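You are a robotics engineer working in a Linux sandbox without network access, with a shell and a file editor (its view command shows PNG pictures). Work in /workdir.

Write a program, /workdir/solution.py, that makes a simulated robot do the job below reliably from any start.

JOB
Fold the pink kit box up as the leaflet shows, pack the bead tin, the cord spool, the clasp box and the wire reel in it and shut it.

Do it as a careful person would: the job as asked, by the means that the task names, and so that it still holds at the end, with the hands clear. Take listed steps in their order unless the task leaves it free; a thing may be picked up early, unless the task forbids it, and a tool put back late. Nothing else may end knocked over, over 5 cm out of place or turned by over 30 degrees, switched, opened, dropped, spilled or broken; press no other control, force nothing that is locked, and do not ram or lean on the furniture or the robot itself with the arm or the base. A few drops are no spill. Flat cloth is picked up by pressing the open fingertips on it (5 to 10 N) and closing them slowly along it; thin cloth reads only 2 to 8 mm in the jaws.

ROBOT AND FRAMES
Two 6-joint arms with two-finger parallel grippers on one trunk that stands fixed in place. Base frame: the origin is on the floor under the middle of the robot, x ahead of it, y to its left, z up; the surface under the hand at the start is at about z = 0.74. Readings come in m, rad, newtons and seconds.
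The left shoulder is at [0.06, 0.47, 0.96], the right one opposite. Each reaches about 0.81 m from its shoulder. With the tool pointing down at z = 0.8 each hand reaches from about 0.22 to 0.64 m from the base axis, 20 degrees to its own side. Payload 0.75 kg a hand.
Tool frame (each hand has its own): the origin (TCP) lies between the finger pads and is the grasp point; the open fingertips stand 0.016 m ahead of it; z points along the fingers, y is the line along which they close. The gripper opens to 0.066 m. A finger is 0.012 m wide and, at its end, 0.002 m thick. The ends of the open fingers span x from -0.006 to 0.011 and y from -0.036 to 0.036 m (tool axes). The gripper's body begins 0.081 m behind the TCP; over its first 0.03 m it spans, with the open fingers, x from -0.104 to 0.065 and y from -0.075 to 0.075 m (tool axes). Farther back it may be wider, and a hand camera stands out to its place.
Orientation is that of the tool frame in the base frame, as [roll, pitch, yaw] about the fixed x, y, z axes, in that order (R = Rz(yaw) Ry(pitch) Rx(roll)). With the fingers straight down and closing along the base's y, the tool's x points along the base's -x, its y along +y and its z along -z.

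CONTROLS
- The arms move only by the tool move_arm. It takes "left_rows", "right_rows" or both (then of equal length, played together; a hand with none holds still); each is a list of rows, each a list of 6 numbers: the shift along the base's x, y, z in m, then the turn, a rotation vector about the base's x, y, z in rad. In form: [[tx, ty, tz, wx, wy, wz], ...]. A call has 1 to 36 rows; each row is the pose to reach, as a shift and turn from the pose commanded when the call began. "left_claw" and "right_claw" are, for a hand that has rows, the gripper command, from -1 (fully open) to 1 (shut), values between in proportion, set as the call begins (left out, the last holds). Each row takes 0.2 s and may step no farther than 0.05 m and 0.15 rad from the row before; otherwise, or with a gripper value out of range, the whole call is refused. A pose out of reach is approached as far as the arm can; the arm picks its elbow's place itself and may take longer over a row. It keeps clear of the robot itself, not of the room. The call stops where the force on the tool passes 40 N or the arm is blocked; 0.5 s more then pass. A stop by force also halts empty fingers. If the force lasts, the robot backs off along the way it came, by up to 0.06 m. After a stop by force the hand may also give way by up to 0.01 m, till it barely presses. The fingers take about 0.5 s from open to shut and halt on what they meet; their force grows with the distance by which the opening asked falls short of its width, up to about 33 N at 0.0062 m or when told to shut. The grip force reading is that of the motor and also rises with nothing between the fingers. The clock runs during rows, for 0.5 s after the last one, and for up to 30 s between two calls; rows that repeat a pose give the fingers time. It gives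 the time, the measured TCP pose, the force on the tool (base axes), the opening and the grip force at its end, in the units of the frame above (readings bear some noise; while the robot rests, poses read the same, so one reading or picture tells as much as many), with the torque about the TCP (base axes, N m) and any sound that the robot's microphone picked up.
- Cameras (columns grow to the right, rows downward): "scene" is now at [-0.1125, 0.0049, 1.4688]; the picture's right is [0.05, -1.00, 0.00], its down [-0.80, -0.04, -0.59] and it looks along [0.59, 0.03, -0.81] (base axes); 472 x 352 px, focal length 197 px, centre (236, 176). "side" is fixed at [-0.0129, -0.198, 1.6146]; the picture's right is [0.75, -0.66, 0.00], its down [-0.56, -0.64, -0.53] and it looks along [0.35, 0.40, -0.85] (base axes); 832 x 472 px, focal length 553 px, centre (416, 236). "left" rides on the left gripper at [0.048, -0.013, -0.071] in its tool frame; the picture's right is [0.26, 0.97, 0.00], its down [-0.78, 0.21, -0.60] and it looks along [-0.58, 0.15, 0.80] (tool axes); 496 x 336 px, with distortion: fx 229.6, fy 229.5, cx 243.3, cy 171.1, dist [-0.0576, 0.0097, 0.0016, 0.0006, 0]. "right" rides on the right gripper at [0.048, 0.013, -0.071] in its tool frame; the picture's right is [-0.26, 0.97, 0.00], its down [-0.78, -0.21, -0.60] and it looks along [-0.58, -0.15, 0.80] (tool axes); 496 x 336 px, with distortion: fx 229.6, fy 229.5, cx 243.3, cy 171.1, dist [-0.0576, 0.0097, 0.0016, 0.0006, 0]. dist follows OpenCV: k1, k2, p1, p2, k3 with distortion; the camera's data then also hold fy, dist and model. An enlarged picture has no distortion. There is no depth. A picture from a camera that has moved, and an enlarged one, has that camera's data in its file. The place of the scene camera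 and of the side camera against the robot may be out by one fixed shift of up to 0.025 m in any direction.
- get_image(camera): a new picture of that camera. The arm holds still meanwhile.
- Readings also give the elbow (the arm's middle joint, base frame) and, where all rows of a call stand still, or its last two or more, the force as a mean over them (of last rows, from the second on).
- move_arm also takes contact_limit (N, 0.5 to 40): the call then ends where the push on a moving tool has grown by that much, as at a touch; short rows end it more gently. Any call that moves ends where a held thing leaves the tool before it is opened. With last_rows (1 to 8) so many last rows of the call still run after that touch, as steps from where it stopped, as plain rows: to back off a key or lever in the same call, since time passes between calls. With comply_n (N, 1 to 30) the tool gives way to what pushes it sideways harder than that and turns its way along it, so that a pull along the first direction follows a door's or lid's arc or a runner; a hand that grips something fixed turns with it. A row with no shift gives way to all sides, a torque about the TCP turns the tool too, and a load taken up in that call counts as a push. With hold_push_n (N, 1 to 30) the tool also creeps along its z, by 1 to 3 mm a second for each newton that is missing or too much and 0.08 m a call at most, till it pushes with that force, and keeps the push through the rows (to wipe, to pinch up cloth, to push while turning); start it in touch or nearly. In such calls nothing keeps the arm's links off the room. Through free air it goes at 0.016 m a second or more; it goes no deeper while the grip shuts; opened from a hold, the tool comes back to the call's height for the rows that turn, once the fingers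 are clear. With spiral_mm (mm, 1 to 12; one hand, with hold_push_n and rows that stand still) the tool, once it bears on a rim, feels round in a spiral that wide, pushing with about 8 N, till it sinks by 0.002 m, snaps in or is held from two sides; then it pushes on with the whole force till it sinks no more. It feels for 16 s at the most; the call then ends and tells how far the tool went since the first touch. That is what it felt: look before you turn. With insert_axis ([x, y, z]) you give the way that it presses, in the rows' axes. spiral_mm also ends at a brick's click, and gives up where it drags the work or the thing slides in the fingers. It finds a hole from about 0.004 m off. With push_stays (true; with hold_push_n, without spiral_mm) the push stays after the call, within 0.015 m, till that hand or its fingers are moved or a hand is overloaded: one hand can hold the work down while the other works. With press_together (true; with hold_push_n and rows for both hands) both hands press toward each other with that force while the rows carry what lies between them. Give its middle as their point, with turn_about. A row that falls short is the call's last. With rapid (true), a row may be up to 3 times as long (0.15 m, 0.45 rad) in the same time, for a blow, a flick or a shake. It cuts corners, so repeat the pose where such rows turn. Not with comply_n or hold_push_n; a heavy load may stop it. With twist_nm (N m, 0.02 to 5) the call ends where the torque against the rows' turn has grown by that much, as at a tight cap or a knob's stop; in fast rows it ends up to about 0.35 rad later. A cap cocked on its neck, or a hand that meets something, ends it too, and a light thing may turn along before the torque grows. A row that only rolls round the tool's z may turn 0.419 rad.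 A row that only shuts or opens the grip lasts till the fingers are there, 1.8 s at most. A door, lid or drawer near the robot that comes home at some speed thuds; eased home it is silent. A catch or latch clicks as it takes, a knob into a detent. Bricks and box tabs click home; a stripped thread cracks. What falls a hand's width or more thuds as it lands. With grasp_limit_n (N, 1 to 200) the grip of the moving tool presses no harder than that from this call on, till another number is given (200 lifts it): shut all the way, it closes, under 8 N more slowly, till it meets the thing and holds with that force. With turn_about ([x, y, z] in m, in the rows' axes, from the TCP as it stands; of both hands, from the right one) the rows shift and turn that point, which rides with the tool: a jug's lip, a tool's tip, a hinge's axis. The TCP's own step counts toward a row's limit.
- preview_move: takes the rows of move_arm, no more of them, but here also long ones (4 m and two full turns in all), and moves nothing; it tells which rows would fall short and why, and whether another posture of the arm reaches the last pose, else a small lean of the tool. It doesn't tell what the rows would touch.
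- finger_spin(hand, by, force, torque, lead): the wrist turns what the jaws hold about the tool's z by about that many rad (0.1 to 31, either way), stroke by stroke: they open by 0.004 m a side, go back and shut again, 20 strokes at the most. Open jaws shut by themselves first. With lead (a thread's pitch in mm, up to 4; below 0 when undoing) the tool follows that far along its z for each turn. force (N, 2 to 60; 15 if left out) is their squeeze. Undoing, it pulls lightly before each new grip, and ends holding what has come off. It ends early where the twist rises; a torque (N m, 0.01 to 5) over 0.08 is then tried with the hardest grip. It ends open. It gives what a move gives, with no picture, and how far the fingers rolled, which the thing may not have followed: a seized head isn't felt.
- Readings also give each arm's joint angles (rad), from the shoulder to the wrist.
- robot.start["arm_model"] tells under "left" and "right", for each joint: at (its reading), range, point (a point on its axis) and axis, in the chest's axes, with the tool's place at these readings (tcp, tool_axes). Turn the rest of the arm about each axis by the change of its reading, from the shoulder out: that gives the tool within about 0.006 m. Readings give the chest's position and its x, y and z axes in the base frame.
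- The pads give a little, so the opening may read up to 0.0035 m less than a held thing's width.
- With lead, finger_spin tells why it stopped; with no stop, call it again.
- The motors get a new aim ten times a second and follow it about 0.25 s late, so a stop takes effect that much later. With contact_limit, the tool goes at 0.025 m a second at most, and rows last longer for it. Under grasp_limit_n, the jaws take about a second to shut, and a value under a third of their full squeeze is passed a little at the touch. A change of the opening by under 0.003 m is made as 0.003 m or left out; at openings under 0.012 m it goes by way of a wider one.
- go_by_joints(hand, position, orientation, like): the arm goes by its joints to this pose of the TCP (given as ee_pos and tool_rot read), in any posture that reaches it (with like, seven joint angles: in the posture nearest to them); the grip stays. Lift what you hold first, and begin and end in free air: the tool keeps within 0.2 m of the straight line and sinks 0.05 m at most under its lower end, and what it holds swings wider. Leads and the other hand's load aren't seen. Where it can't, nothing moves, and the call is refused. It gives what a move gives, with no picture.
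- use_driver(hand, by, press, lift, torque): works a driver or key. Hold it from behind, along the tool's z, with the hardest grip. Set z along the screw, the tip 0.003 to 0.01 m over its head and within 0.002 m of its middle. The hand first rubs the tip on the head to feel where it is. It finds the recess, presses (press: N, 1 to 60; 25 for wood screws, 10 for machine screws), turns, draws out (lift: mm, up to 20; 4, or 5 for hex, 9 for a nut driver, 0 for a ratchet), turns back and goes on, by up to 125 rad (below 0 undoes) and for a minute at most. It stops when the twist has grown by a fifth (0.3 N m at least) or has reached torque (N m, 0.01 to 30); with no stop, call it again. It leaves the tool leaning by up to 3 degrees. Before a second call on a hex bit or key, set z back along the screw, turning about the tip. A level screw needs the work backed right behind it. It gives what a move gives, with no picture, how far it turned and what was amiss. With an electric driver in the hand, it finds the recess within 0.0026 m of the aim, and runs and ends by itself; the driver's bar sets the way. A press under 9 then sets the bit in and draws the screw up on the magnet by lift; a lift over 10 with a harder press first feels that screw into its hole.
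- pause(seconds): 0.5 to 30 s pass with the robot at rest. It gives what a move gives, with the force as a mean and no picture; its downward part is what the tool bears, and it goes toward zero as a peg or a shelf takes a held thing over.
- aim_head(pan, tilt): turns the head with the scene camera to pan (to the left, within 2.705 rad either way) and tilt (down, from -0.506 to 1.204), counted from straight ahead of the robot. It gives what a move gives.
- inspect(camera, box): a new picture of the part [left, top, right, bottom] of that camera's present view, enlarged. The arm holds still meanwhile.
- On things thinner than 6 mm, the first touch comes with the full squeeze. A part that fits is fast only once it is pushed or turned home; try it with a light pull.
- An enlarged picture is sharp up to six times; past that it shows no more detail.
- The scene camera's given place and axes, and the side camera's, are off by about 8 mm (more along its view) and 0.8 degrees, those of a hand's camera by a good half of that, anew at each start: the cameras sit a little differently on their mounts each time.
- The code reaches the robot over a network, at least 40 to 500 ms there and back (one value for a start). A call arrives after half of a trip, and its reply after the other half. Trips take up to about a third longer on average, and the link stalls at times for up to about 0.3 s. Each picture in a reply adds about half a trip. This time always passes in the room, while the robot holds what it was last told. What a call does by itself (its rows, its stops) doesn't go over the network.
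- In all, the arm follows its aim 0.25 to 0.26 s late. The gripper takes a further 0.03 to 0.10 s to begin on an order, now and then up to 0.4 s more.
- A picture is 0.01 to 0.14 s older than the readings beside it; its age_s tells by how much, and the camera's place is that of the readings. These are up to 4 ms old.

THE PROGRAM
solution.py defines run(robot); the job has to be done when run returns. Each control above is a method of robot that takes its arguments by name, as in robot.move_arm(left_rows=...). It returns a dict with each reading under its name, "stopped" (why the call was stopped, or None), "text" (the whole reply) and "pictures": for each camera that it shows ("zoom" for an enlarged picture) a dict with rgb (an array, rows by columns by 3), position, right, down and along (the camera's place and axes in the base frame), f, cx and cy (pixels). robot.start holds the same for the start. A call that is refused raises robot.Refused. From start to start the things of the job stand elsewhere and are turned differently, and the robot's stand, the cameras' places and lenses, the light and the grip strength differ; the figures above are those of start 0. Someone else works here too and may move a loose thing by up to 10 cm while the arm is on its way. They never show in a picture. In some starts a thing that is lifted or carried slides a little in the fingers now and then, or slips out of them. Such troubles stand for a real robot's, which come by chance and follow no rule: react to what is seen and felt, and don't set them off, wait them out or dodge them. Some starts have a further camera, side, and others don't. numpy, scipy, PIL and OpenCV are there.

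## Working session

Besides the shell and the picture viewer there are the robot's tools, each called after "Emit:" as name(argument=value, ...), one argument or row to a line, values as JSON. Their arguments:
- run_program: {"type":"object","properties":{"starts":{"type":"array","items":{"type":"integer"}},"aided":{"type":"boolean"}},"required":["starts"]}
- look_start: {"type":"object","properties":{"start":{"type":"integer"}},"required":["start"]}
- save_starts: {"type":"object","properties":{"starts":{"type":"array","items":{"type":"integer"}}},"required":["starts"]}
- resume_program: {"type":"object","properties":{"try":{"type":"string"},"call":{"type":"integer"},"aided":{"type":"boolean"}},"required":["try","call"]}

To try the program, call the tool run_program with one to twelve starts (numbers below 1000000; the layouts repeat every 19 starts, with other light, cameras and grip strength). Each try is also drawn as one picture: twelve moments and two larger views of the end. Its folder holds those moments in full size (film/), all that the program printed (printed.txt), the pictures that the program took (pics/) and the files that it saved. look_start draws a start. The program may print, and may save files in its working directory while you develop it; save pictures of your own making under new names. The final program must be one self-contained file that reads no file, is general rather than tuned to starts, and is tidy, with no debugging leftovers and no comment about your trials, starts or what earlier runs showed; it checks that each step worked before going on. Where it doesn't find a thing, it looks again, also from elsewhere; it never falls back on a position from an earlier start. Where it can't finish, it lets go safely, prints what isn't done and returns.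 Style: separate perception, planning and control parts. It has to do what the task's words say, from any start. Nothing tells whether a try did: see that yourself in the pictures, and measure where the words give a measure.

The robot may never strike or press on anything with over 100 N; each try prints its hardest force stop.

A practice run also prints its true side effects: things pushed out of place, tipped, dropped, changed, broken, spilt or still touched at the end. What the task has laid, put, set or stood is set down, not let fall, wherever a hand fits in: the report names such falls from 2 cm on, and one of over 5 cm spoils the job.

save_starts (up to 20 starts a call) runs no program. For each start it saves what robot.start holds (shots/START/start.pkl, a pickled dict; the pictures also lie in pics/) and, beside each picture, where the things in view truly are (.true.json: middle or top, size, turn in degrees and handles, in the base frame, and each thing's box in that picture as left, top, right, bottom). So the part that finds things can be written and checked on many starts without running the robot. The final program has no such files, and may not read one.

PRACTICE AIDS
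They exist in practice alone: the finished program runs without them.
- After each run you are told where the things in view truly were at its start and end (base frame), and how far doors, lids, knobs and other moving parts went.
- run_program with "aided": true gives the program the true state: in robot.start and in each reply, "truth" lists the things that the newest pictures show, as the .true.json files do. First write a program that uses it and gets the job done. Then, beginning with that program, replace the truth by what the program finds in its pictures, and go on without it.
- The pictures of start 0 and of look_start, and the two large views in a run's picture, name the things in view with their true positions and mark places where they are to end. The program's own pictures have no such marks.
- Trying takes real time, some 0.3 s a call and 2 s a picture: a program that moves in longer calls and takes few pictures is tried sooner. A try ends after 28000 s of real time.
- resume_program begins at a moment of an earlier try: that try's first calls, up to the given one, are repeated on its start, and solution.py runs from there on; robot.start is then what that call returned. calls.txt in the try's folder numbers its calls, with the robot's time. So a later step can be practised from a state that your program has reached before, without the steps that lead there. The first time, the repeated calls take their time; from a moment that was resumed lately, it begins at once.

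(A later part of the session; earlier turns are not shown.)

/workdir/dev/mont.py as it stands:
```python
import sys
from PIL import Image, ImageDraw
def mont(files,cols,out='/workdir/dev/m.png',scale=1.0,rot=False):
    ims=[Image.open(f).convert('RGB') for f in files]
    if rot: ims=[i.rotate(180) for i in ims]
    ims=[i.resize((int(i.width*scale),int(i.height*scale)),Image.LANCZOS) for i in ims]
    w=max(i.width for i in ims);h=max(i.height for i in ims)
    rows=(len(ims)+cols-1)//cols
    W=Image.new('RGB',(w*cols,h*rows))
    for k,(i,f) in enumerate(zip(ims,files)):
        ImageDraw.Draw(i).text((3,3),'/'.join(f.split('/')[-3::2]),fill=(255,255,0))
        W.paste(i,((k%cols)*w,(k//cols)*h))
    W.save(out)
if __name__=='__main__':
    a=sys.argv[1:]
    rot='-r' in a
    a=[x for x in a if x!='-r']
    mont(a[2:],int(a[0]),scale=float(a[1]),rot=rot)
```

View /workdir/dev/m.png

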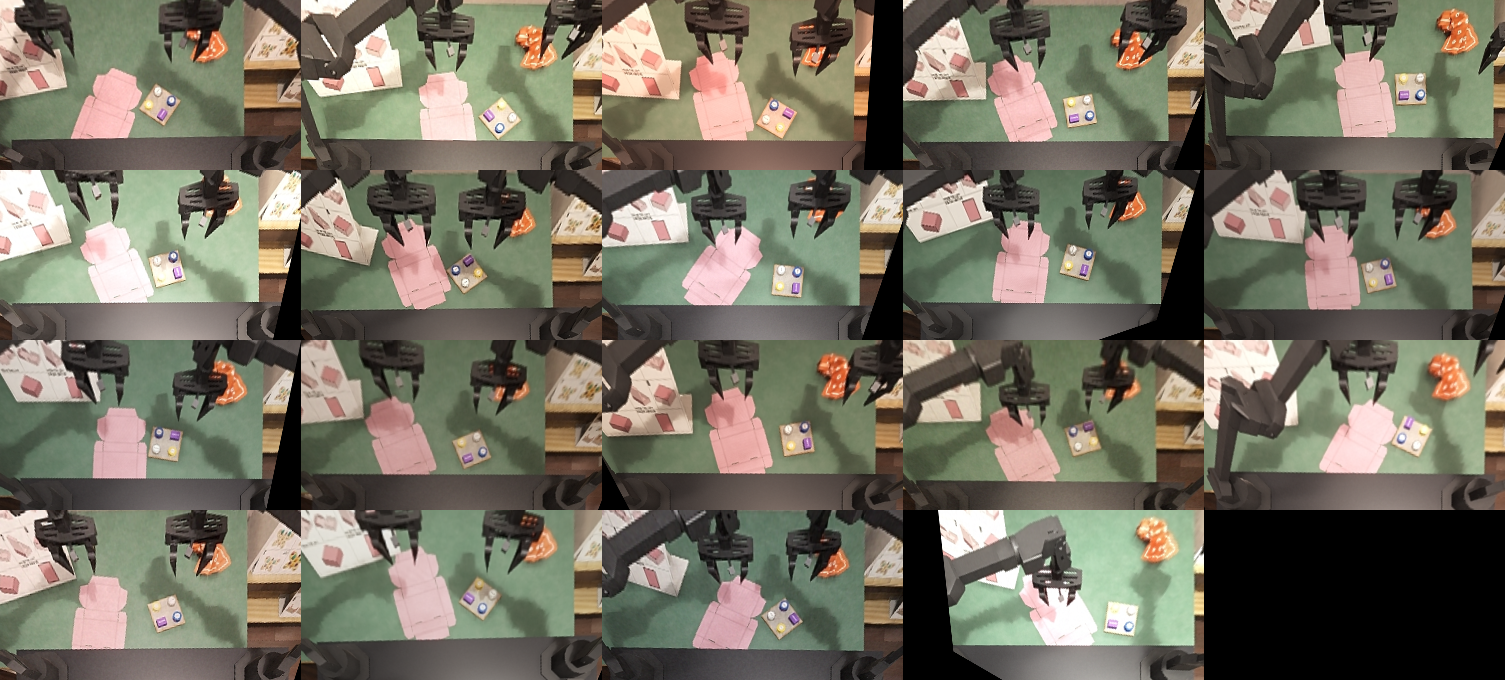

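```bash
cd /workdir; ls; ls dev dev/src; wc -l dev/src/*.py dev/*.py
```

```text
dev
pics
runs
shots
solution.py
start0
dev:
006_start12.pkl
006_start4.pkl
build.py
cal1.py
devkit.py
e1.py
e2.py
e3.py
flat.py
geo.py
kin.py
lib0.py
m.png
mont.py
servo.py
servo2.py
servo3.py
show.sh
src
summ.py
v1.py
v2.py
x.py
x0.py

dev/src:
10_geometry.py
20_arm.py
30_box.py
40_see.py
50_plan.py
60_control.py
   57 dev/src/10_geometry.py
   93 dev/src/20_arm.py
   83 dev/src/30_box.py
  162 dev/src/40_see.py
   52 dev/src/50_plan.py
  108 dev/src/60_control.py
    9 dev/build.py
   42 dev/cal1.py
   44 dev/devkit.py
   18 dev/e1.py
   27 dev/e2.py
   25 dev/e3.py
   90 dev/flat.py
   17 dev/geo.py
   38 dev/kin.py
   87 dev/lib0.py
   18 dev/mont.py
   18 dev/servo.py
   20 dev/servo2.py
   10 dev/servo3.py
    9 dev/summ.py
   19 dev/v1.py
   20 dev/v2.py
   24 dev/x.py
   61 dev/x0.py
 1151 total
```

```bash
cd /workdir; cat dev/src/00* dev/src/10_geometry.py dev/src/20_arm.py dev/src/30_box.py 2>/dev/null
```

```text
"""Folds the pink kit box, packs the four goods in it and shuts it.

Parts: geometry, the arm's model, the box's model, perception, planning, control and the job.
Lengths are in metres and angles in radians unless a name or a comment says otherwise.
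"""
import itertools
from collections import namedtuple

import cv2
import numpy as np
from scipy.ndimage import map_coordinates
from scipy.optimize import least_squares
from scipy.spatial import cKDTree
from scipy.spatial.transform import Rotation

# ======================================================================== geometry

MM = 0.001
DEG = np.pi / 180
EX, EY, EZ = np.eye(3)
TABLE = 0.74
SIDES = {"left": 1, "right": -1}
OTHER = {"left": "right", "right": "left"}


class Failed(Exception):
    """A step did not work."""


def unit(v):
    v = np.asarray(v, float)
    return v / np.linalg.norm(v)


def turn(vector):
    """Rotation matrix of a rotation vector."""
    return cv2.Rodrigues(np.asarray(vector, float))[0]


def turn_vector(matrix):
    return Rotation.from_matrix(matrix).as_rotvec()


def wrap(angle):
    return (angle + np.pi) % (2 * np.pi) - np.pi


def tool_frame(z, x):
    """Tool axes with the fingers along z and the tool's x as near as may be to x."""
    z = unit(z)
    x = unit(np.asarray(x, float) - z * np.dot(x, z))
    return np.column_stack([x, np.cross(z, x), z])


DOWN = tool_frame(-EZ, -EX)


# ======================================================================== the arm's model

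UPPER_ARM, UPPER_ARM_BEND, FOREARM, HAND = 0.30585, 0.196, 0.30, 0.1997
TIP = np.array([0.003, 0.0, 0.0165])
WRIST_TO_TOOL = np.array([[0, 0, 1.0], [0, 1, 0], [-1, 0, 0]])
STIFFNESS = np.array([80.0, 380.0, 380.0, 65.0, 120.0, 11.0])
SAG = np.array([0.0, 2.85, 2.65, 15.5, 10.0, 20.0]) * 1e-3
PLAY = np.array([5.7, 3.3, 8.2, 2.9, 1.7, 5.8]) * 1e-3
PLAY_PER_LOAD = np.array([0.0, 1.33, 0.0, 0.0, 0.0, 0.0]) * 1e-3
USUAL_JOINTS = np.array([0.0, 0.6, 1.3, 0.0, 1.0, 0.0])

# How far an arm may differ from its readings: the turn and shift of its base and of its camera,
# and for each joint an offset, a flex under load and an error of scale.
ERROR_SPREAD = np.concatenate([[0.005] * 3, [0.005] * 3, [0.012] * 3, [0.004] * 3,
                               [0.02, 0.02, 0.02, 0.04, 0.04, 0.02],
                               [1e-4, 0.002, 0.004, 0.005, 0.005, 1e-4], [0.008] * 3 + [0.002] * 3])


class ArmModel:
    """Kinematics of one arm, as its readings have them and as the cameras show them to be."""

    def __init__(self, side, shoulder):
        self.side = side
        self.shoulder = np.asarray(shoulder, float)
        self.error = np.zeros(len(ERROR_SPREAD))

    def chain(self, q):
        """A point on each joint's axis, the axes, and the TCP's place and orientation."""
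        waist = turn(EZ * q[0])
        lean = q[1] + UPPER_ARM_BEND
        elbow = self.shoulder + waist @ [UPPER_ARM * np.sin(lean), 0, UPPER_ARM * np.cos(lean)]
        forearm = waist @ turn(EY * (q[1] + q[2] - np.pi / 2)) @ turn(EX * q[3])
        wrist = elbow + FOREARM * forearm[:, 0]
        hand = forearm @ turn(EY * q[4]) @ turn(EX * q[5])
        points = np.array([self.shoulder, self.shoulder, elbow, wrist, wrist, wrist])
        axes = np.array([EZ, waist[:, 1], waist[:, 1], forearm[:, 0], forearm[:, 1], hand[:, 0]])
        return points, axes, wrist + HAND * hand[:, 0], hand @ WRIST_TO_TOOL

    def read_pose(self, q):
        return self.chain(q)[2:]

    def read_joints(self, position, rotation):
        """Joint angles of a read TCP pose; beyond reach the arm comes out straight."""
        wrist = position - HAND * rotation[:, 2] - self.shoulder
        span = min(np.linalg.norm(wrist), UPPER_ARM + FOREARM - 1e-6)
        waist = np.arctan2(wrist[1], wrist[0])
        at_shoulder = np.arccos((UPPER_ARM ** 2 + span ** 2 - FOREARM ** 2) / (2 * UPPER_ARM * span))
        at_elbow = np.arccos((UPPER_ARM ** 2 + FOREARM ** 2 - span ** 2) / (2 * UPPER_ARM * FOREARM))
        shoulder = np.arctan2(np.hypot(*wrist[:2]), wrist[2]) - at_shoulder - UPPER_ARM_BEND
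        elbow = np.pi - at_elbow + UPPER_ARM_BEND
        m = (turn(EZ * waist) @ turn(EY * (shoulder + elbow - np.pi / 2))).T @ rotation @ WRIST_TO_TOOL.T
        return np.array([waist, shoulder, elbow, np.arctan2(m[1, 0], -m[2, 0]),
                         np.arccos(np.clip(m[0, 0], -1, 1)), np.arctan2(m[0, 1], m[0, 2])])

    def load(self, q):
        """Torque of the arm's own weight about each joint."""
        points, axes, _, rotation = self.chain(q)
        shoulder, elbow, wrist = points[1:4]
        torque = np.zeros(6)
        for joints, mass, centre in ((2, 0.8, shoulder + 0.68 * (elbow - shoulder)),
                                     (3, 0.74, elbow + 0.6 * (wrist - elbow)),
                                     (6, 0.75, wrist + rotation @ [-0.01, 0, 0.085])):
            lever = centre - points[:joints]
            torque[:joints] += 9.81 * mass * (lever[:, 0] * axes[:joints, 1] - lever[:, 1] * axes[:joints, 0])
        return torque

    def tip_jacobian(self, q):
        points, axes, position, rotation = self.chain(q)
        return np.cross(axes, position + rotation @ TIP - points).T

    def joint_error(self, q):
        usual = USUAL_JOINTS - [0.8 * SIDES[self.side], 0, 0, 0, 0, 0]
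        return self.error[12:18] + self.error[18:24] * self.load(q) + self.error[24:30] * (q - usual)

    def tip_pose(self, q):
        """True place of the shut fingertips and true tool axes at the read joint angles."""
        position, rotation = self.read_pose(q + self.joint_error(q))
        base = turn(self.error[:3])
        return self.shoulder + self.error[3:6] + base @ (position + rotation @ TIP - self.shoulder), base @ rotation

    def solve(self, tip, rotation):
        """Read joint angles that truly bring the fingertips to this pose."""
        base = turn(self.error[:3])
        position = self.shoulder + base.T @ (tip - rotation @ TIP - self.shoulder - self.error[3:6])
        true = self.read_joints(position, base.T @ rotation)
        return true - self.joint_error(true - self.joint_error(true))

    def camera_pose(self, q, mount):
        """True axes and place of the hand's camera; mount holds the given ones in the tool frame."""
        tip, rotation = self.tip_pose(q)
        return rotation @ mount[0] @ turn(self.error[6:9]), tip + rotation @ (mount[1] + self.error[9:12] - TIP)


# ======================================================================== the box's model
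# The box's frame lies in the middle of its floor, half way up the card: x to the lid, y to the left.

CARD = 2.8 * MM
FLOOR = TABLE + CARD
Panel = namedtuple("Panel", "parent pivot outward corners")


def both_halves(half):
    return half + [(x, -y) for x, y in reversed(half)]


def die_cut():
    """The panels of the blank, parents first, from their flat outlines in millimetres."""
    cut = {"floor": (None, (0, 0), (1, 0), both_halves([(-71.6, 86.5), (71.6, 86.5)])),
           "front wall": ("floor", (-71.6, 0), (-1, 0), both_halves([(-118.7, 88.2), (-71.6, 88.2)])),
           "wall top": ("front wall", (-118.7, 0), (-1, 0), both_halves([(-125.2, 84), (-118.7, 84.2)])),
           "inner wall": ("wall top", (-125.2, 0), (-1, 0), both_halves([(-172.2, 81.2), (-125.2, 84)])),
           "back wall": ("floor", (71.6, 0), (1, 0), both_halves([(71.6, 86.5), (118.4, 86.5)])),
           "lid": ("back wall", (118.4, 0), (1, 0), both_halves([(118.4, 82.8), (251.5, 82.8)])),
           "lid flap": ("lid", (251.5, 0), (1, 0), both_halves([(251.5, 77.8), (291.6, 65.4)]))}
    for side, s in SIDES.items():
        for name, parent, pivot, outward, corners in (
                ("side", "floor", (0, 86.5), (0, 1), [(-69.4, 86.5), (-69.4, 133.6), (69.4, 133.6), (69.4, 86.5)]),
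                ("front ear", side + " side", (-68.1, 111), (-1, 0),
                 [(-129.3, 90.1), (-129.3, 122.2), (-109.2, 132), (-68.1, 132), (-68.1, 90.1)]),
                ("back ear", side + " side", (68.1, 111), (1, 0),
                 [(68.1, 90), (68.1, 132), (104.2, 132), (123.4, 122), (123.4, 90)]),
                ("lid wing", "lid", (185, 82.2), (0, 1),
                 [(126.1, 82.2), (127.7, 90), (133, 98), (142, 106), (153, 113), (168.4, 121), (231.1, 121),
                  (246.3, 82.2)])):
            cut[f"{side} {name}"] = (parent, (pivot[0], s * pivot[1]), (outward[0], s * outward[1]),
                                     [(x, s * y) for x, y in corners][::s])
    return {name: Panel(parent, np.append(pivot, 0) * MM, np.append(outward, 0.0),
                        np.pad(np.array(corners, float), ((0, 0), (0, 1))) * MM)
            for name, (parent, pivot, outward, corners) in cut.items()}


PANELS = die_cut()
OUTLINE = MM * np.array(both_halves([
    (-172.2, 30.3), (-175.2, 32), (-175.2, 63.5), (-172.2, 65), (-172.2, 81.2), (-120.3, 84.2), (-120.3, 90.1),
    (-129.3, 90.1), (-129.3, 122.2), (-109.2, 132), (-69.4, 132), (-69.4, 133.6), (69.4, 133.6), (69.4, 132),
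    (104.2, 132), (123.4, 122), (123.4, 90), (120.1, 90), (120.1, 82.8), (126.1, 82.8), (127.7, 90), (133, 98),
    (142, 106), (153, 113), (168.4, 121), (231.1, 121), (246.1, 82.8), (253.1, 82.8), (253.1, 77.3),
    (291.6, 65.4)]))


class Box:
    """Where the box lies and how far each crease is folded."""

    def __init__(self, x, y, yaw, angles=None):
        self.x, self.y, self.yaw = x, y, yaw
        self.angles = {name: 0.0 for name in PANELS} | dict(angles or {})
        self.axes = turn(EZ * yaw)
        self.origin = np.array([x, y, TABLE + CARD / 2])
        self.placed = {"floor": (self.axes, self.origin)}

    def folded(self, angles):
        return Box(self.x, self.y, self.yaw, self.angles | angles)

    def placement(self, name):
        """Rotation and shift that carry a panel from its flat place to its place in the room."""
        if name not in self.placed:
            panel = PANELS[name]
            rotation, shift = self.placement(panel.parent)
            fold = turn(np.array([panel.outward[1], -panel.outward[0], 0]) * self.angles[name])
            self.placed[name] = rotation @ fold, shift + rotation @ (panel.pivot - fold @ panel.pivot)
        return self.placed[name]

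    def on(self, name, flat):
        """Place in the room of points of a panel, given in the flat blank's frame."""
        rotation, shift = self.placement(name)
        return np.asarray(flat) @ rotation.T + shift

    def at(self, x, y, height):
        """Place in the room of a point given in millimetres, its height counted from the table."""
        return self.origin + self.axes @ [x * MM, y * MM, height * MM - CARD / 2]

    def local(self, point):
        """The reverse of at."""
        return ((point - self.origin) @ self.axes + EZ * CARD / 2) / MM
```

```bash
cd /workdir; cat dev/src/40_see.py dev/src/50_plan.py
```

```text
# ======================================================================== perception: cameras and the flat blank


class View:
    """A picture with its camera's lens and pose."""

    def __init__(self, picture):
        self.rgb = np.asarray(picture["rgb"])
        self.focal = np.array([picture["f"], picture.get("fy", picture["f"])], float)
        self.centre = np.array([picture["cx"], picture["cy"]], float)
        self.distortion = np.array(picture["dist"], float) if picture.get("dist") is not None else None
        u, _, v = np.linalg.svd(np.column_stack([picture["right"], picture["down"], picture["along"]]))
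        self.axes, self.position = u @ v, np.array(picture["position"], float)

    def rays(self, pixels):
        """Directions in the camera's own axes."""
        flat = (np.asarray(pixels, float).reshape(-1, 2) - self.centre) / self.focal
        if self.distortion is not None and len(flat):
            flat = cv2.undistortPoints(flat[:, None], np.eye(3), self.distortion)[:, 0]
        return np.column_stack([flat, np.ones(len(flat))])

    def project(self, points):
        seen = (np.asarray(points) - self.position) @ self.axes
        flat = seen[..., :2] / np.maximum(seen[..., 2:], 1e-3)
        if self.distortion is not None:
            k1, k2, p1, p2 = self.distortion[:4]
            r2 = np.minimum((flat ** 2).sum(-1, keepdims=True), 4)
            flat = flat * (1 + k1 * r2 + k2 * r2 ** 2 + 2 * (flat @ [p2, p1])[..., None]) + r2 * [p2, p1]
        return flat * self.focal + self.centre

    def from_above(self, centre, half, pitch, height):
        """The picture laid on a level plane, rows along x and columns along y, with the grid's points."""
        steps = np.arange(-half, half + pitch / 2, pitch)
        x, y = np.meshgrid(centre[0] + steps, centre[1] + steps, indexing="ij")
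        grid = np.dstack([x, y, np.full_like(x, height)])
        pixels = (self.project(grid) - 0.5).astype(np.float32)
        return cv2.remap(self.rgb, pixels[..., 0], pixels[..., 1], cv2.INTER_LINEAR), grid


def channels(rgb, blur=0.8):
    return cv2.GaussianBlur(rgb.astype(np.float32), (0, 0), blur).transpose(2, 0, 1)


def is_card(r, g, b):
    return (r > 1.02 * g) & (r > 95) & (b > 0.86 * g)


def is_table(r, g, b):
    return (g > r) & (g > b) & (g > 35)


def find_blank(view):
    """Rough place of the flat blank, from its shape as seen from above, or None."""
    pitch = 5 * MM
    top, grid = view.from_above((0.4, 0.0), 0.8, pitch, FLOOR)
    r, g, b = channels(top)
    pink = (r > 1.06 * g) & (r > 110) & (b > 0.93 * g) & (b < r)
    evidence = pink.astype(np.float32) - 2 * is_table(r, g, b).astype(np.float32)
    reach = 64
    best = (0.0, None)
    for yaw in np.arange(-180, 180, 3) * DEG:
        shape = np.zeros((2 * reach + 1,) * 2, np.uint8)
        corners = OUTLINE @ turn(EZ * yaw)[:2, :2].T / pitch + reach
        cv2.fillPoly(shape, [np.round(corners[:, ::-1]).astype(np.int32)], 1)
        rim = cv2.dilate(shape, np.ones((7, 7), np.uint8)) - shape
        score = cv2.filter2D(evidence, -1, (shape - 0.5 * rim).astype(np.float32),
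                             borderType=cv2.BORDER_CONSTANT) / shape.sum()
        peak = np.unravel_index(score.argmax(), score.shape)
        if score[peak] > best[0]:
            best = (score[peak], Box(*grid[peak][:2], yaw))
    return best[1] if best[0] > 0.5 else None


def card_rim(view):
    """Rays through the line between card and table, and rays one pixel outside it."""
    r, g, b = channels(view.rgb)
    card = cv2.morphologyEx(is_card(r, g, b).astype(np.uint8), cv2.MORPH_OPEN, np.ones((3, 3)))
    rim = card - cv2.erode(card, cv2.getStructuringElement(cv2.MORPH_CROSS, (3, 3)))
    rows, columns = np.array(np.nonzero(rim[6:-6, 6:-6])) + 6
    soft = cv2.GaussianBlur(card.astype(np.float32), (0, 0), 1.8)
    normals = -np.column_stack([cv2.Sobel(soft, -1, 1, 0)[rows, columns], cv2.Sobel(soft, -1, 0, 1)[rows, columns]])
    normals /= np.linalg.norm(normals, axis=1, keepdims=True) + 1e-9
    steps = np.arange(-3, 6.01, 0.25)
    across = np.array([rows[:, None] + normals[:, 1:] * steps, columns[:, None] + normals[:, :1] * steps])
    red = map_coordinates(r, across, order=3, mode="nearest")
    beyond = [map_coordinates(c, across[..., -1], order=1, mode="nearest") for c in (r, g, b)]
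    keep = is_table(*beyond) & (red[:, 0] - red[:, -1] > 30)
    fall = np.maximum(red[:, :24] - red[:, 2:26], 0) ** 4 + 1e-9
    pixels = np.column_stack([columns, rows]) + 0.5 + normals * (fall @ steps[1:25] / fall.sum(1))[:, None]
    return view.rays(pixels[keep]), view.rays((pixels + normals)[keep])


def outline_samples():
    points, normals = [], []
    for a, b in zip(OUTLINE, np.roll(OUTLINE, -1, 0)):
        count = max(1, int(np.linalg.norm(b - a) / (0.5 * MM)))
        points.append(a + np.outer((np.arange(count) + 0.5) / count, b - a))
        normals.append(np.tile(unit([a[1] - b[1], b[0] - a[0]]), (count, 1)))
    return cKDTree(np.vstack(points)), np.vstack(normals)


OUTLINE_POINTS, OUTLINE_NORMALS = outline_samples()
Sighting = namedtuple("Sighting", "axes position weight good")


def outline_misfit(axes, position, rays, outer_rays):
    """Pixels by which rays miss the blank's outline, for a camera pose in the blank's frame."""
    hits = []
    for bundle in (rays @ axes.T, outer_rays @ axes.T):
        hits.append(position[:2] + bundle[:, :2] * (CARD / 2 - position[2]) / np.minimum(bundle[:, 2:], -0.05))
    distance, nearest = OUTLINE_POINTS.query(hits[0])
    normals, pixel = OUTLINE_NORMALS[nearest], hits[1] - hits[0]
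    off = ((hits[0] - OUTLINE_POINTS.data[nearest]) * normals).sum(1)
    off = np.where(distance > np.abs(off) + 0.4 * MM, np.sign(off) * distance, off)
    return off / np.maximum(np.abs((pixel * normals).sum(1)), 0.5 * np.linalg.norm(pixel, axis=1) + 1e-9)


def sight_blank(rim, axes, position, box, scales=(20, 6, 2, 0.6)):
    """A camera's pose in the flat blank's frame, refined from a guess of it in the room."""
    axes, position = box.axes.T @ axes, (position - box.origin) @ box.axes
    if len(rim[0]) < 150:
        return Sighting(axes, position, np.zeros((6, 6)), False)
    spread = np.array([0.05] * 3 + [0.02] * 3)
    change = np.zeros(7)
    for scale in scales:
        def misfit(x):
            return np.r_[outline_misfit(turn(x[:3]) @ axes, position + x[3:6], *rim) - x[6],
                         x[:6] / spread * scale, np.full(9, x[6] * scale / 2)]
        fit = least_squares(misfit, change, loss="cauchy", f_scale=scale, x_scale=np.r_[spread, 2], max_nfev=25)
        change = fit.x
    off = fit.fun[:len(rim[0])]
    near = np.abs(off) < 1
    covariance = np.linalg.inv(fit.jac.T @ fit.jac + 1e-6 * np.eye(7))[:6, :6] + np.diag([1e-6] * 3 + [4e-8] * 3)
    good = near.mean() > 0.66 and np.sqrt(np.mean(off[near] ** 2)) < 0.36 and abs(change[6]) < 1.5
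    return Sighting(turn(change[:3]) @ axes, position + change[3:6],
                    np.linalg.cholesky(np.linalg.inv(covariance)).T, good)


def sighting_misfit(sighting, axes, position, box):
    return sighting.weight @ np.r_[turn_vector(box.axes.T @ axes @ sighting.axes.T),
                                   (position - box.origin) @ box.axes - sighting.position]


def calibrate_arm(model, mount, views, box):
    """Fits an arm's errors to its hand camera's views of the flat blank; tells how many views agree."""
    joints, rims = [], [card_rim(view) for view in views]
    for view in views:
        tool = view.axes @ mount[0].T
        joints.append(model.read_joints(view.position - tool @ mount[1], tool))
    for scales in ((20, 6, 2, 0.6), (5, 2, 0.6), (2, 0.6)):
        seen = [(q, sight_blank(rim, *model.camera_pose(q, mount), box, scales)) for q, rim in zip(joints, rims)]
        seen = [(q, sighting) for q, sighting in seen if sighting.good]

        def misfit(x):
            model.error = x * ERROR_SPREAD
            return np.concatenate([sighting_misfit(sighting, *model.camera_pose(q, mount), box)
                                   for q, sighting in seen] + [x])
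        fit = least_squares(misfit, model.error / ERROR_SPREAD, loss="soft_l1", f_scale=2, max_nfev=40)
        model.error = fit.x * ERROR_SPREAD
    return int((np.linalg.norm(fit.fun[:6 * len(seen)].reshape(-1, 6), axis=1) < 6).sum())


# ======================================================================== planning


def line(model, start, end, step=0.03, turn_step=0.11):
    """Way points on a straight line; the tool turns as it would if the joints went straight there."""
    a, b = model.solve(*start[:2]), model.solve(*end[:2])
    swing = turn_vector(end.rotation @ start.rotation.T)
    count = max(1, int(np.ceil(np.linalg.norm(end.tip - start.tip) / step - 1e-6)))
    while True:
        shares = np.arange(count + 1) / count
        if np.linalg.norm(swing) < 0.6:
            rotations = [turn(swing * s) @ start.rotation for s in shares]
        else:
            rotations = [model.tip_pose(a + (b - a) * s)[1] for s in shares]
        if all(np.linalg.norm(turn_vector(r @ before.T)) <= turn_step for before, r in zip(rotations, rotations[1:])):
            return [Way(start.tip + (end.tip - start.tip) * s, r, start.force + (end.force - start.force) * s)
                    for s, r in zip(shares[1:], rotations[1:])]
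        count += 1 + count // 6


def comfortable(q):
    """Whether joint angles keep clear of their stops, a straight elbow and a straight wrist."""
    return 0.55 < q[2] < 2.9 and q[1] < 1.19 and abs(q[3]) < 2.6 and 0.3 < q[4] < 2.12 and abs(q[5]) < 2.9


def survey_poses(model, box, count):
    """Varied hand poses from which the hand's camera sees much of the flat blank's outline."""
    random = np.random.default_rng(0)
    rim = box.on("floor", np.pad(OUTLINE_POINTS.data[::40], ((0, 0), (0, 1))))
    poses = []
    for _ in range(20000):
        tip = box.at(random.uniform(-120, 140), random.uniform(-140, 140), random.uniform(70, 150))
        heading = np.arctan2(*(tip - model.shoulder)[1::-1])
        rotation = (turn(EZ * heading) @ turn([random.uniform(-0.6, 0.6), random.uniform(-0.8, 0.3), 0])
                    @ turn(EZ * random.uniform(-2.4, 2.4)) @ DOWN)
        q = model.solve(tip, rotation)
        if not comfortable(q) or abs(q[3]) > 1.4 or q[4] < 0.5 or (tip - 0.13 * rotation[:, 2])[0] < 0.3:
            continue
        rays = (rim - tip) @ rotation - [0.045, 0, -0.087]
        ahead, aside = np.arctan2(-rays[:, 0], rays[:, 2]), np.arctan2(rays[:, 1], np.hypot(rays[:, 0], rays[:, 2]))
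        in_view = (ahead > 0.1) & (ahead < 1.2) & (np.abs(aside) < np.where(ahead < 0.45, 0.7, 0.3))
        if in_view.mean() > 0.3:
            poses.append((q, Way(tip, rotation)))
            if len(poses) == 12 * count:
                break
    chosen = poses[:1]
    while len(chosen) < min(count, len(poses)):
        chosen.append(max(poses, key=lambda pose: min(
            np.linalg.norm((pose[0] - q) * [4, 2, 1.5, 1, 1, 0.6]) for q, _ in chosen)))
    return [way for _, way in sorted(chosen, key=lambda pose: pose[0][5] + pose[0][3])]
```

```bash
cd /workdir; cat dev/src/60_control.py dev/devkit.py dev/x0.py dev/build.py dev/show.sh
```

```text
# ======================================================================== control

Way = namedtuple("Way", "tip rotation force", defaults=(np.zeros(3),))
OPEN, SHUT = 66 * MM, 0.0


class Arm:
    """One arm's state, and the commands that make its soft joints follow a path of the fingertips."""

    def __init__(self, side, start):
        chest = np.array(start["chest position"]) + start["arm_model"][side]["point"][1]
        self.side, self.model = side, ArmModel(side, chest)
        self.heading = np.zeros(6)
        self.take(start)
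        self.commanded = (self.read[0], DOWN)

    def take(self, reply):
        self.read = (np.array(reply[self.side + "_ee_pos"]),
                     Rotation.from_euler("xyz", reply[self.side + "_tool_rot"]).as_matrix())
        self.q = self.model.read_joints(*self.read)
        self.gap = reply[self.side + "_finger_gap"]
        self.force = np.array(reply[self.side + "_ft_force"])

    @property
    def pose(self):
        return Way(*self.model.tip_pose(self.q))

    def aims(self, path):
        """Poses to command for a path, with sag, friction and the wanted push allowed for."""
        poses, before = [], self.q
        for way in path:
            q = self.model.solve(way.tip, way.rotation)
            self.heading = np.clip(self.heading + (q - before) / 0.002, -1, 1)
            load = self.model.load(q)
            push = self.model.tip_jacobian(q).T @ way.force / STIFFNESS
            poses.append(self.model.read_pose(q - SAG * load + push
                                              + self.heading * (PLAY + PLAY_PER_LOAD * np.abs(load))))
            before = q
        return poses


class Body:
    """The robot's arms, head and cameras."""

    def __init__(self, robot):
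        self.robot = robot
        self.arms = {side: Arm(side, robot.start) for side in SIDES}
        self.mounts = {side: [] for side in SIDES}
        self.heard = ""
        self.scene = None

    def take(self, reply):
        for arm in self.arms.values():
            arm.take(reply)
        self.heard += reply["text"].lower()

    def unwind(self, side, position, rotation):
        """Goes by the joints to a read pose, after which the commanded pose is known exactly."""
        self.take(self.robot.go_by_joints(hand=side, position=[float(v) for v in position],
                                          orientation=Rotation.from_matrix(rotation).as_euler("xyz").tolist()))
        self.arms[side].commanded = (np.array(position, float), rotation)

    def follow(self, paths, gaps=None, **options):
        """Plays paths of one way point a row, together; gaps gives openings of the fingers."""
        aims = {side: self.arms[side].aims(path) for side, path in paths.items()}
        length = max(len(poses) for poses in aims.values())
        for first in range(0, length, 36):
            call, last = dict(options), {}
            for side, poses in aims.items():
                position, rotation = self.arms[side].commanded
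                part = [poses[min(k, len(poses) - 1)] for k in range(first, min(first + 36, length))]
                call[side + "_rows"] = [np.r_[p - position, turn_vector(r @ rotation.T)].tolist() for p, r in part]
                last[side] = part[-1]
                if gaps and side in gaps:
                    call[side + "_claw"] = float(np.clip(1 - 2 * gaps[side] / OPEN, -1, 1))
            reply = self.robot.move_arm(**call)
            self.take(reply)
            cut_short = reply["stopped"] or "out of reach" in reply["text"]
            for side in aims:
                self.arms[side].commanded = self.arms[side].read if cut_short else last[side]
            if cut_short:
                raise Failed(f"a move was cut short: {reply['stopped'] or 'out of reach'}")

    def aim_head(self, pan, tilt):
        self.take(self.robot.aim_head(pan=pan, tilt=tilt))
        self.scene = View(self.robot.get_image(camera="scene")["pictures"]["scene"])

    def look(self, points):
        """An enlarged scene picture that holds these points."""
        pixels = self.scene.project(points)
        size = self.scene.rgb.shape[1::-1]
        corners = np.clip([np.floor(pixels.min(0)), np.ceil(pixels.max(0))], 0, size)
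        view = View(self.robot.inspect(camera="scene", box=corners.astype(int).ravel().tolist())["pictures"]["zoom"])
        view.axes, view.position = self.scene.axes, self.scene.position
        return view

    def hand_view(self, side):
        view = View(self.robot.get_image(camera=side)["pictures"][side])
        position, rotation = self.arms[side].read
        self.mounts[side].append((rotation.T @ view.axes, (view.position - position) @ rotation))
        return view

    def mount(self, side):
        """The hand camera's given axes and place in the tool frame."""
        axes, places = zip(*self.mounts[side])
        return Rotation.from_matrix(np.array(axes)).mean().as_matrix(), np.median(places, axis=0)


import pickle,base64,zlib,traceback,time
np.set_printoptions(precision=1,suppress=True,linewidth=170)
_F=open('out.txt','w')
def log(*a): print(*a,file=_F,flush=True)
class Spy:
    def __init__(s,r,n=0): s.r=r;s.n=n;s.start=r.start;s.Refused=r.Refused;s.truth={};s.t=0
    def __getattr__(s,k):
        f=getattr(s.r,k)
        def g(**kw):
            s.n+=1;r=f(**kw);s.t=r.get('t',s.t)
            if k in('inspect','get_image'): s.truth={t['name'].replace('pink kit box ',''):t for t in r.get('truth',[])}
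            else:
                for l in r['text'].split('\n'):
                    if not l.startswith(('t:','left_','right_','chest','head','left joints','right joints','stops so far')): log('   >>',s.n,l)
            return r
        return g
    def state(s):
        b=s.truth.get('pink kit box',{})
        return f"[{s.n} t{s.t:.0f}] "+' '.join(f"{''.join(w[0] for w in k.split())}={v['now']:.0f}" for k,v in sorted(s.truth.items()) if 'now' in v and abs(v['now'])>0.9)+f" {b.get('centre')} {b.get('yaw',-90)+90} tilt {b.get('tilt')}"
def _plain(o):
    if type(o).__module__ in('builtins','numpy') or isinstance(o,np.generic):
        if isinstance(o,dict): return {k:_plain(v) for k,v in o.items()}
        if type(o) in(list,tuple): return type(o)(_plain(v) for v in o)
        return o
    if isinstance(o,Spy): return {'__spy__':o.n}
    if isinstance(o,tuple): return {'__nt__':type(o).__name__,'v':[_plain(v) for v in o]}
    return {'__cls__':type(o).__name__,'id':id(o),'d':_plain(o.__dict__)}
def _build(o,spy,memo):
    if isinstance(o,dict):
        if '__spy__' in o: spy.n=o['__spy__'];return spy
        if '__nt__' in o: return globals()[o['__nt__']](*[_build(v,spy,memo) for v in o['v']])
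        if '__cls__' in o:
            if o['id'] not in memo:
                x=memo[o['id']]=object.__new__(globals()[o['__cls__']]);x.__dict__.update(_build(o['d'],spy,memo))
            return memo[o['id']]
        return {k:_build(v,spy,memo) for k,v in o.items()}
    if type(o) in(list,tuple): return type(o)(_build(v,spy,memo) for v in o)
    return o
def checkpoint(name,obj,spy):
    pickle.dump(_plain(obj),open(f'ck_{name}.pkl','wb'));log('CHECKPOINT',name,'call',spy.n)
def restore(spy): return _build(pickle.loads(zlib.decompress(base64.b64decode(STATE))),spy,{})
def run(robot):
    try: main(Spy(robot))
    except Exception: log(traceback.format_exc());print('EXC')
def go(body,side,*ways,step=0.03,gap=None,**o):
    arm=body.arms[side];path=[];at=arm.pose
    for w in ways: path+=line(arm.model,at,w,step);at=w
    body.follow({side:path},None if gap is None else {side:gap},**o)
PARK={s:Way(np.array([0.30,0.36*v,0.95]),DOWN) for s,v in SIDES.items()}
def setup(robot):
    body=Body(robot)
    for s in SIDES: body.unwind(s,PARK[s].tip+[0,0,0.02],DOWN)
    body.aim_head(0.0,0.95)
    box=find_blank(body.scene);log('rough',box.x,box.y,box.yaw/DEG)
    flat=np.pad(OUTLINE,((0,0),(0,1)))
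    views=[body.look(box.on('floor',flat[k]*1.15)) for k in(flat[:,0]<0.13,flat[:,0]>0.06)]
    rim=[np.vstack(r) for r in zip(*map(card_rim,views))]
    s=sight_blank(rim,body.scene.axes,body.scene.position,box);log('scene',s.good,robot.state())
    body.scene.axes,body.scene.position=box.axes@s.axes,box.origin+box.axes@s.position
    for side,arm in body.arms.items():
        vs=[]
        for w in survey_poses(arm.model,box,10):
            go(body,side,w,w);vs.append(body.hand_view(side))
        go(body,side,PARK[side])
        t=time.process_time();n=calibrate_arm(arm.model,body.mount(side),vs,box);log(side,n,arm.model.error/ERROR_SPREAD,time.process_time()-t)
    return body,box
def tool(box,tilt,toward,roll):
    """tip points toward azimuth `toward` (box frame, deg), tool x (before tilt) at azimuth roll"""
    a=toward*DEG
    return box.axes@turn(np.array([np.sin(a),-np.cos(a),0])*tilt*DEG)@turn(EZ*(roll+180)*DEG)@DOWN
def snap(body,box,tag,side=False,c=(0,0),h=(140,150)):
    v=body.look([box.at(c[0]+x*h[0],c[1]+y*h[1],z) for x in(-1,1) for y in(-1,1) for z in(0,50)])
    log(tag,body.robot.state(),*[(s[0],box.local(a.pose.tip),a.force@box.axes) for s,a in body.arms.items() if a.pose.tip[2]<0.9])
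    if side:
        sv=View(SIDEPIC(body));p=sv.project(np.array([box.at(c[0]+x*h[0],c[1]+y*h[1],z) for x in(-1,1) for y in(-1,1) for z in(0,50)]))
        body.robot.inspect(camera='side',box=np.clip([p.min(0),p.max(0)],0,sv.rgb.shape[1::-1]).astype(int).ravel().tolist())
    return v
_SP=[]
def SIDEPIC(body):
    if not _SP: _SP.append(body.robot.get_image(camera='side')['pictures']['side'])
    return _SP[0]
def micro(body,side,p,r=0.02):
    """hand camera zoom round tool point p"""
    m=body.mount(side);s=(np.asarray(p)-m[1])@m[0];u=s[:2]/s[2]*229.6+[243.3,171.1];h=r/s[2]*229.6
    body.robot.inspect(camera=side,box=np.clip([u-[h*1.47,h],u+[h*1.47,h]],0,[496,336]).astype(int).ravel().tolist())
def resid(arm):
    qc=arm.model.read_joints(*arm.commanded);load=arm.model.load(arm.q)
    return (qc+SAG*load-arm.q)*STIFFNESS
def locate_flat(body,box):
    flat=np.pad(OUTLINE,((0,0),(0,1)))
    views=[body.look(box.on('floor',flat[k]*1.15)) for k in(flat[:,0]<0.13,flat[:,0]>0.06)]
    rim=[np.vstack(r) for r in zip(*map(card_rim,views))]
    x=np.array([box.x,box.y,box.yaw,0])
    def mis(x):
        b=Box(*x[:3]);return np.r_[outline_misfit(b.axes.T@body.scene.axes,(body.scene.position-b.origin)@b.axes,*rim)-x[3],[x[3]]*9]
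    for s in(20,6,2,0.6): x=least_squares(mis,x,loss='cauchy',f_scale=s,x_scale=[.01,.01,.05,1],max_nfev=25).x
    log('located',x[0]/MM,x[1]/MM,x[2]/DEG,body.robot.state())
    return Box(*x[:3])
def press(body,side,p,R,f,gap=0):
    arm=body.arms[side]
    go(body,side,Way(p+0.025*EZ,R),gap=gap,step=0.02);go(body,side,Way(p,R),step=0.004)
    body.follow({side:[arm.pose._replace(force=-f*k*EZ) for k in(.4,.7,1)]});log('press',(arm.pose.tip-p)/MM,arm.force)
def unpress(body,side,h=0.04):
    arm=body.arms[side];p=arm.pose
    body.follow({side:[p._replace(force=-5*EZ),p]+line(arm.model,p,p._replace(tip=p.tip+h*EZ),0.012)})
import sys,glob,base64,zlib
src=''.join(open(f).read() for f in sorted(glob.glob('/workdir/dev/src/*.py')))
if len(sys.argv)>1:
    src+='\n'+open('/workdir/dev/devkit.py').read()
    for a in sys.argv[1:]:
        if a.endswith('.pkl'): src+='\nSTATE=%r\n'%base64.b64encode(zlib.compress(open(a,'rb').read())).decode()
        else: src+='\n'+open(a).read()
open('/workdir/solution.py','w').write(src.rstrip()+'\n')
compile(src,'solution.py','exec')
#!/bin/bash
# show.sh [cols scale pattern]: last run's log and a montage of its zooms
d=$(ls -dt /workdir/runs/*/ | head -1); [ -n "$RUN" ] && d=/workdir/runs/$RUN/
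echo $d; cat $d/out.txt
python3 /workdir/dev/mont.py ${1:-3} ${2:-1.0} $(ls $d/pics/*_zoom.png | ${3:-cat})
```

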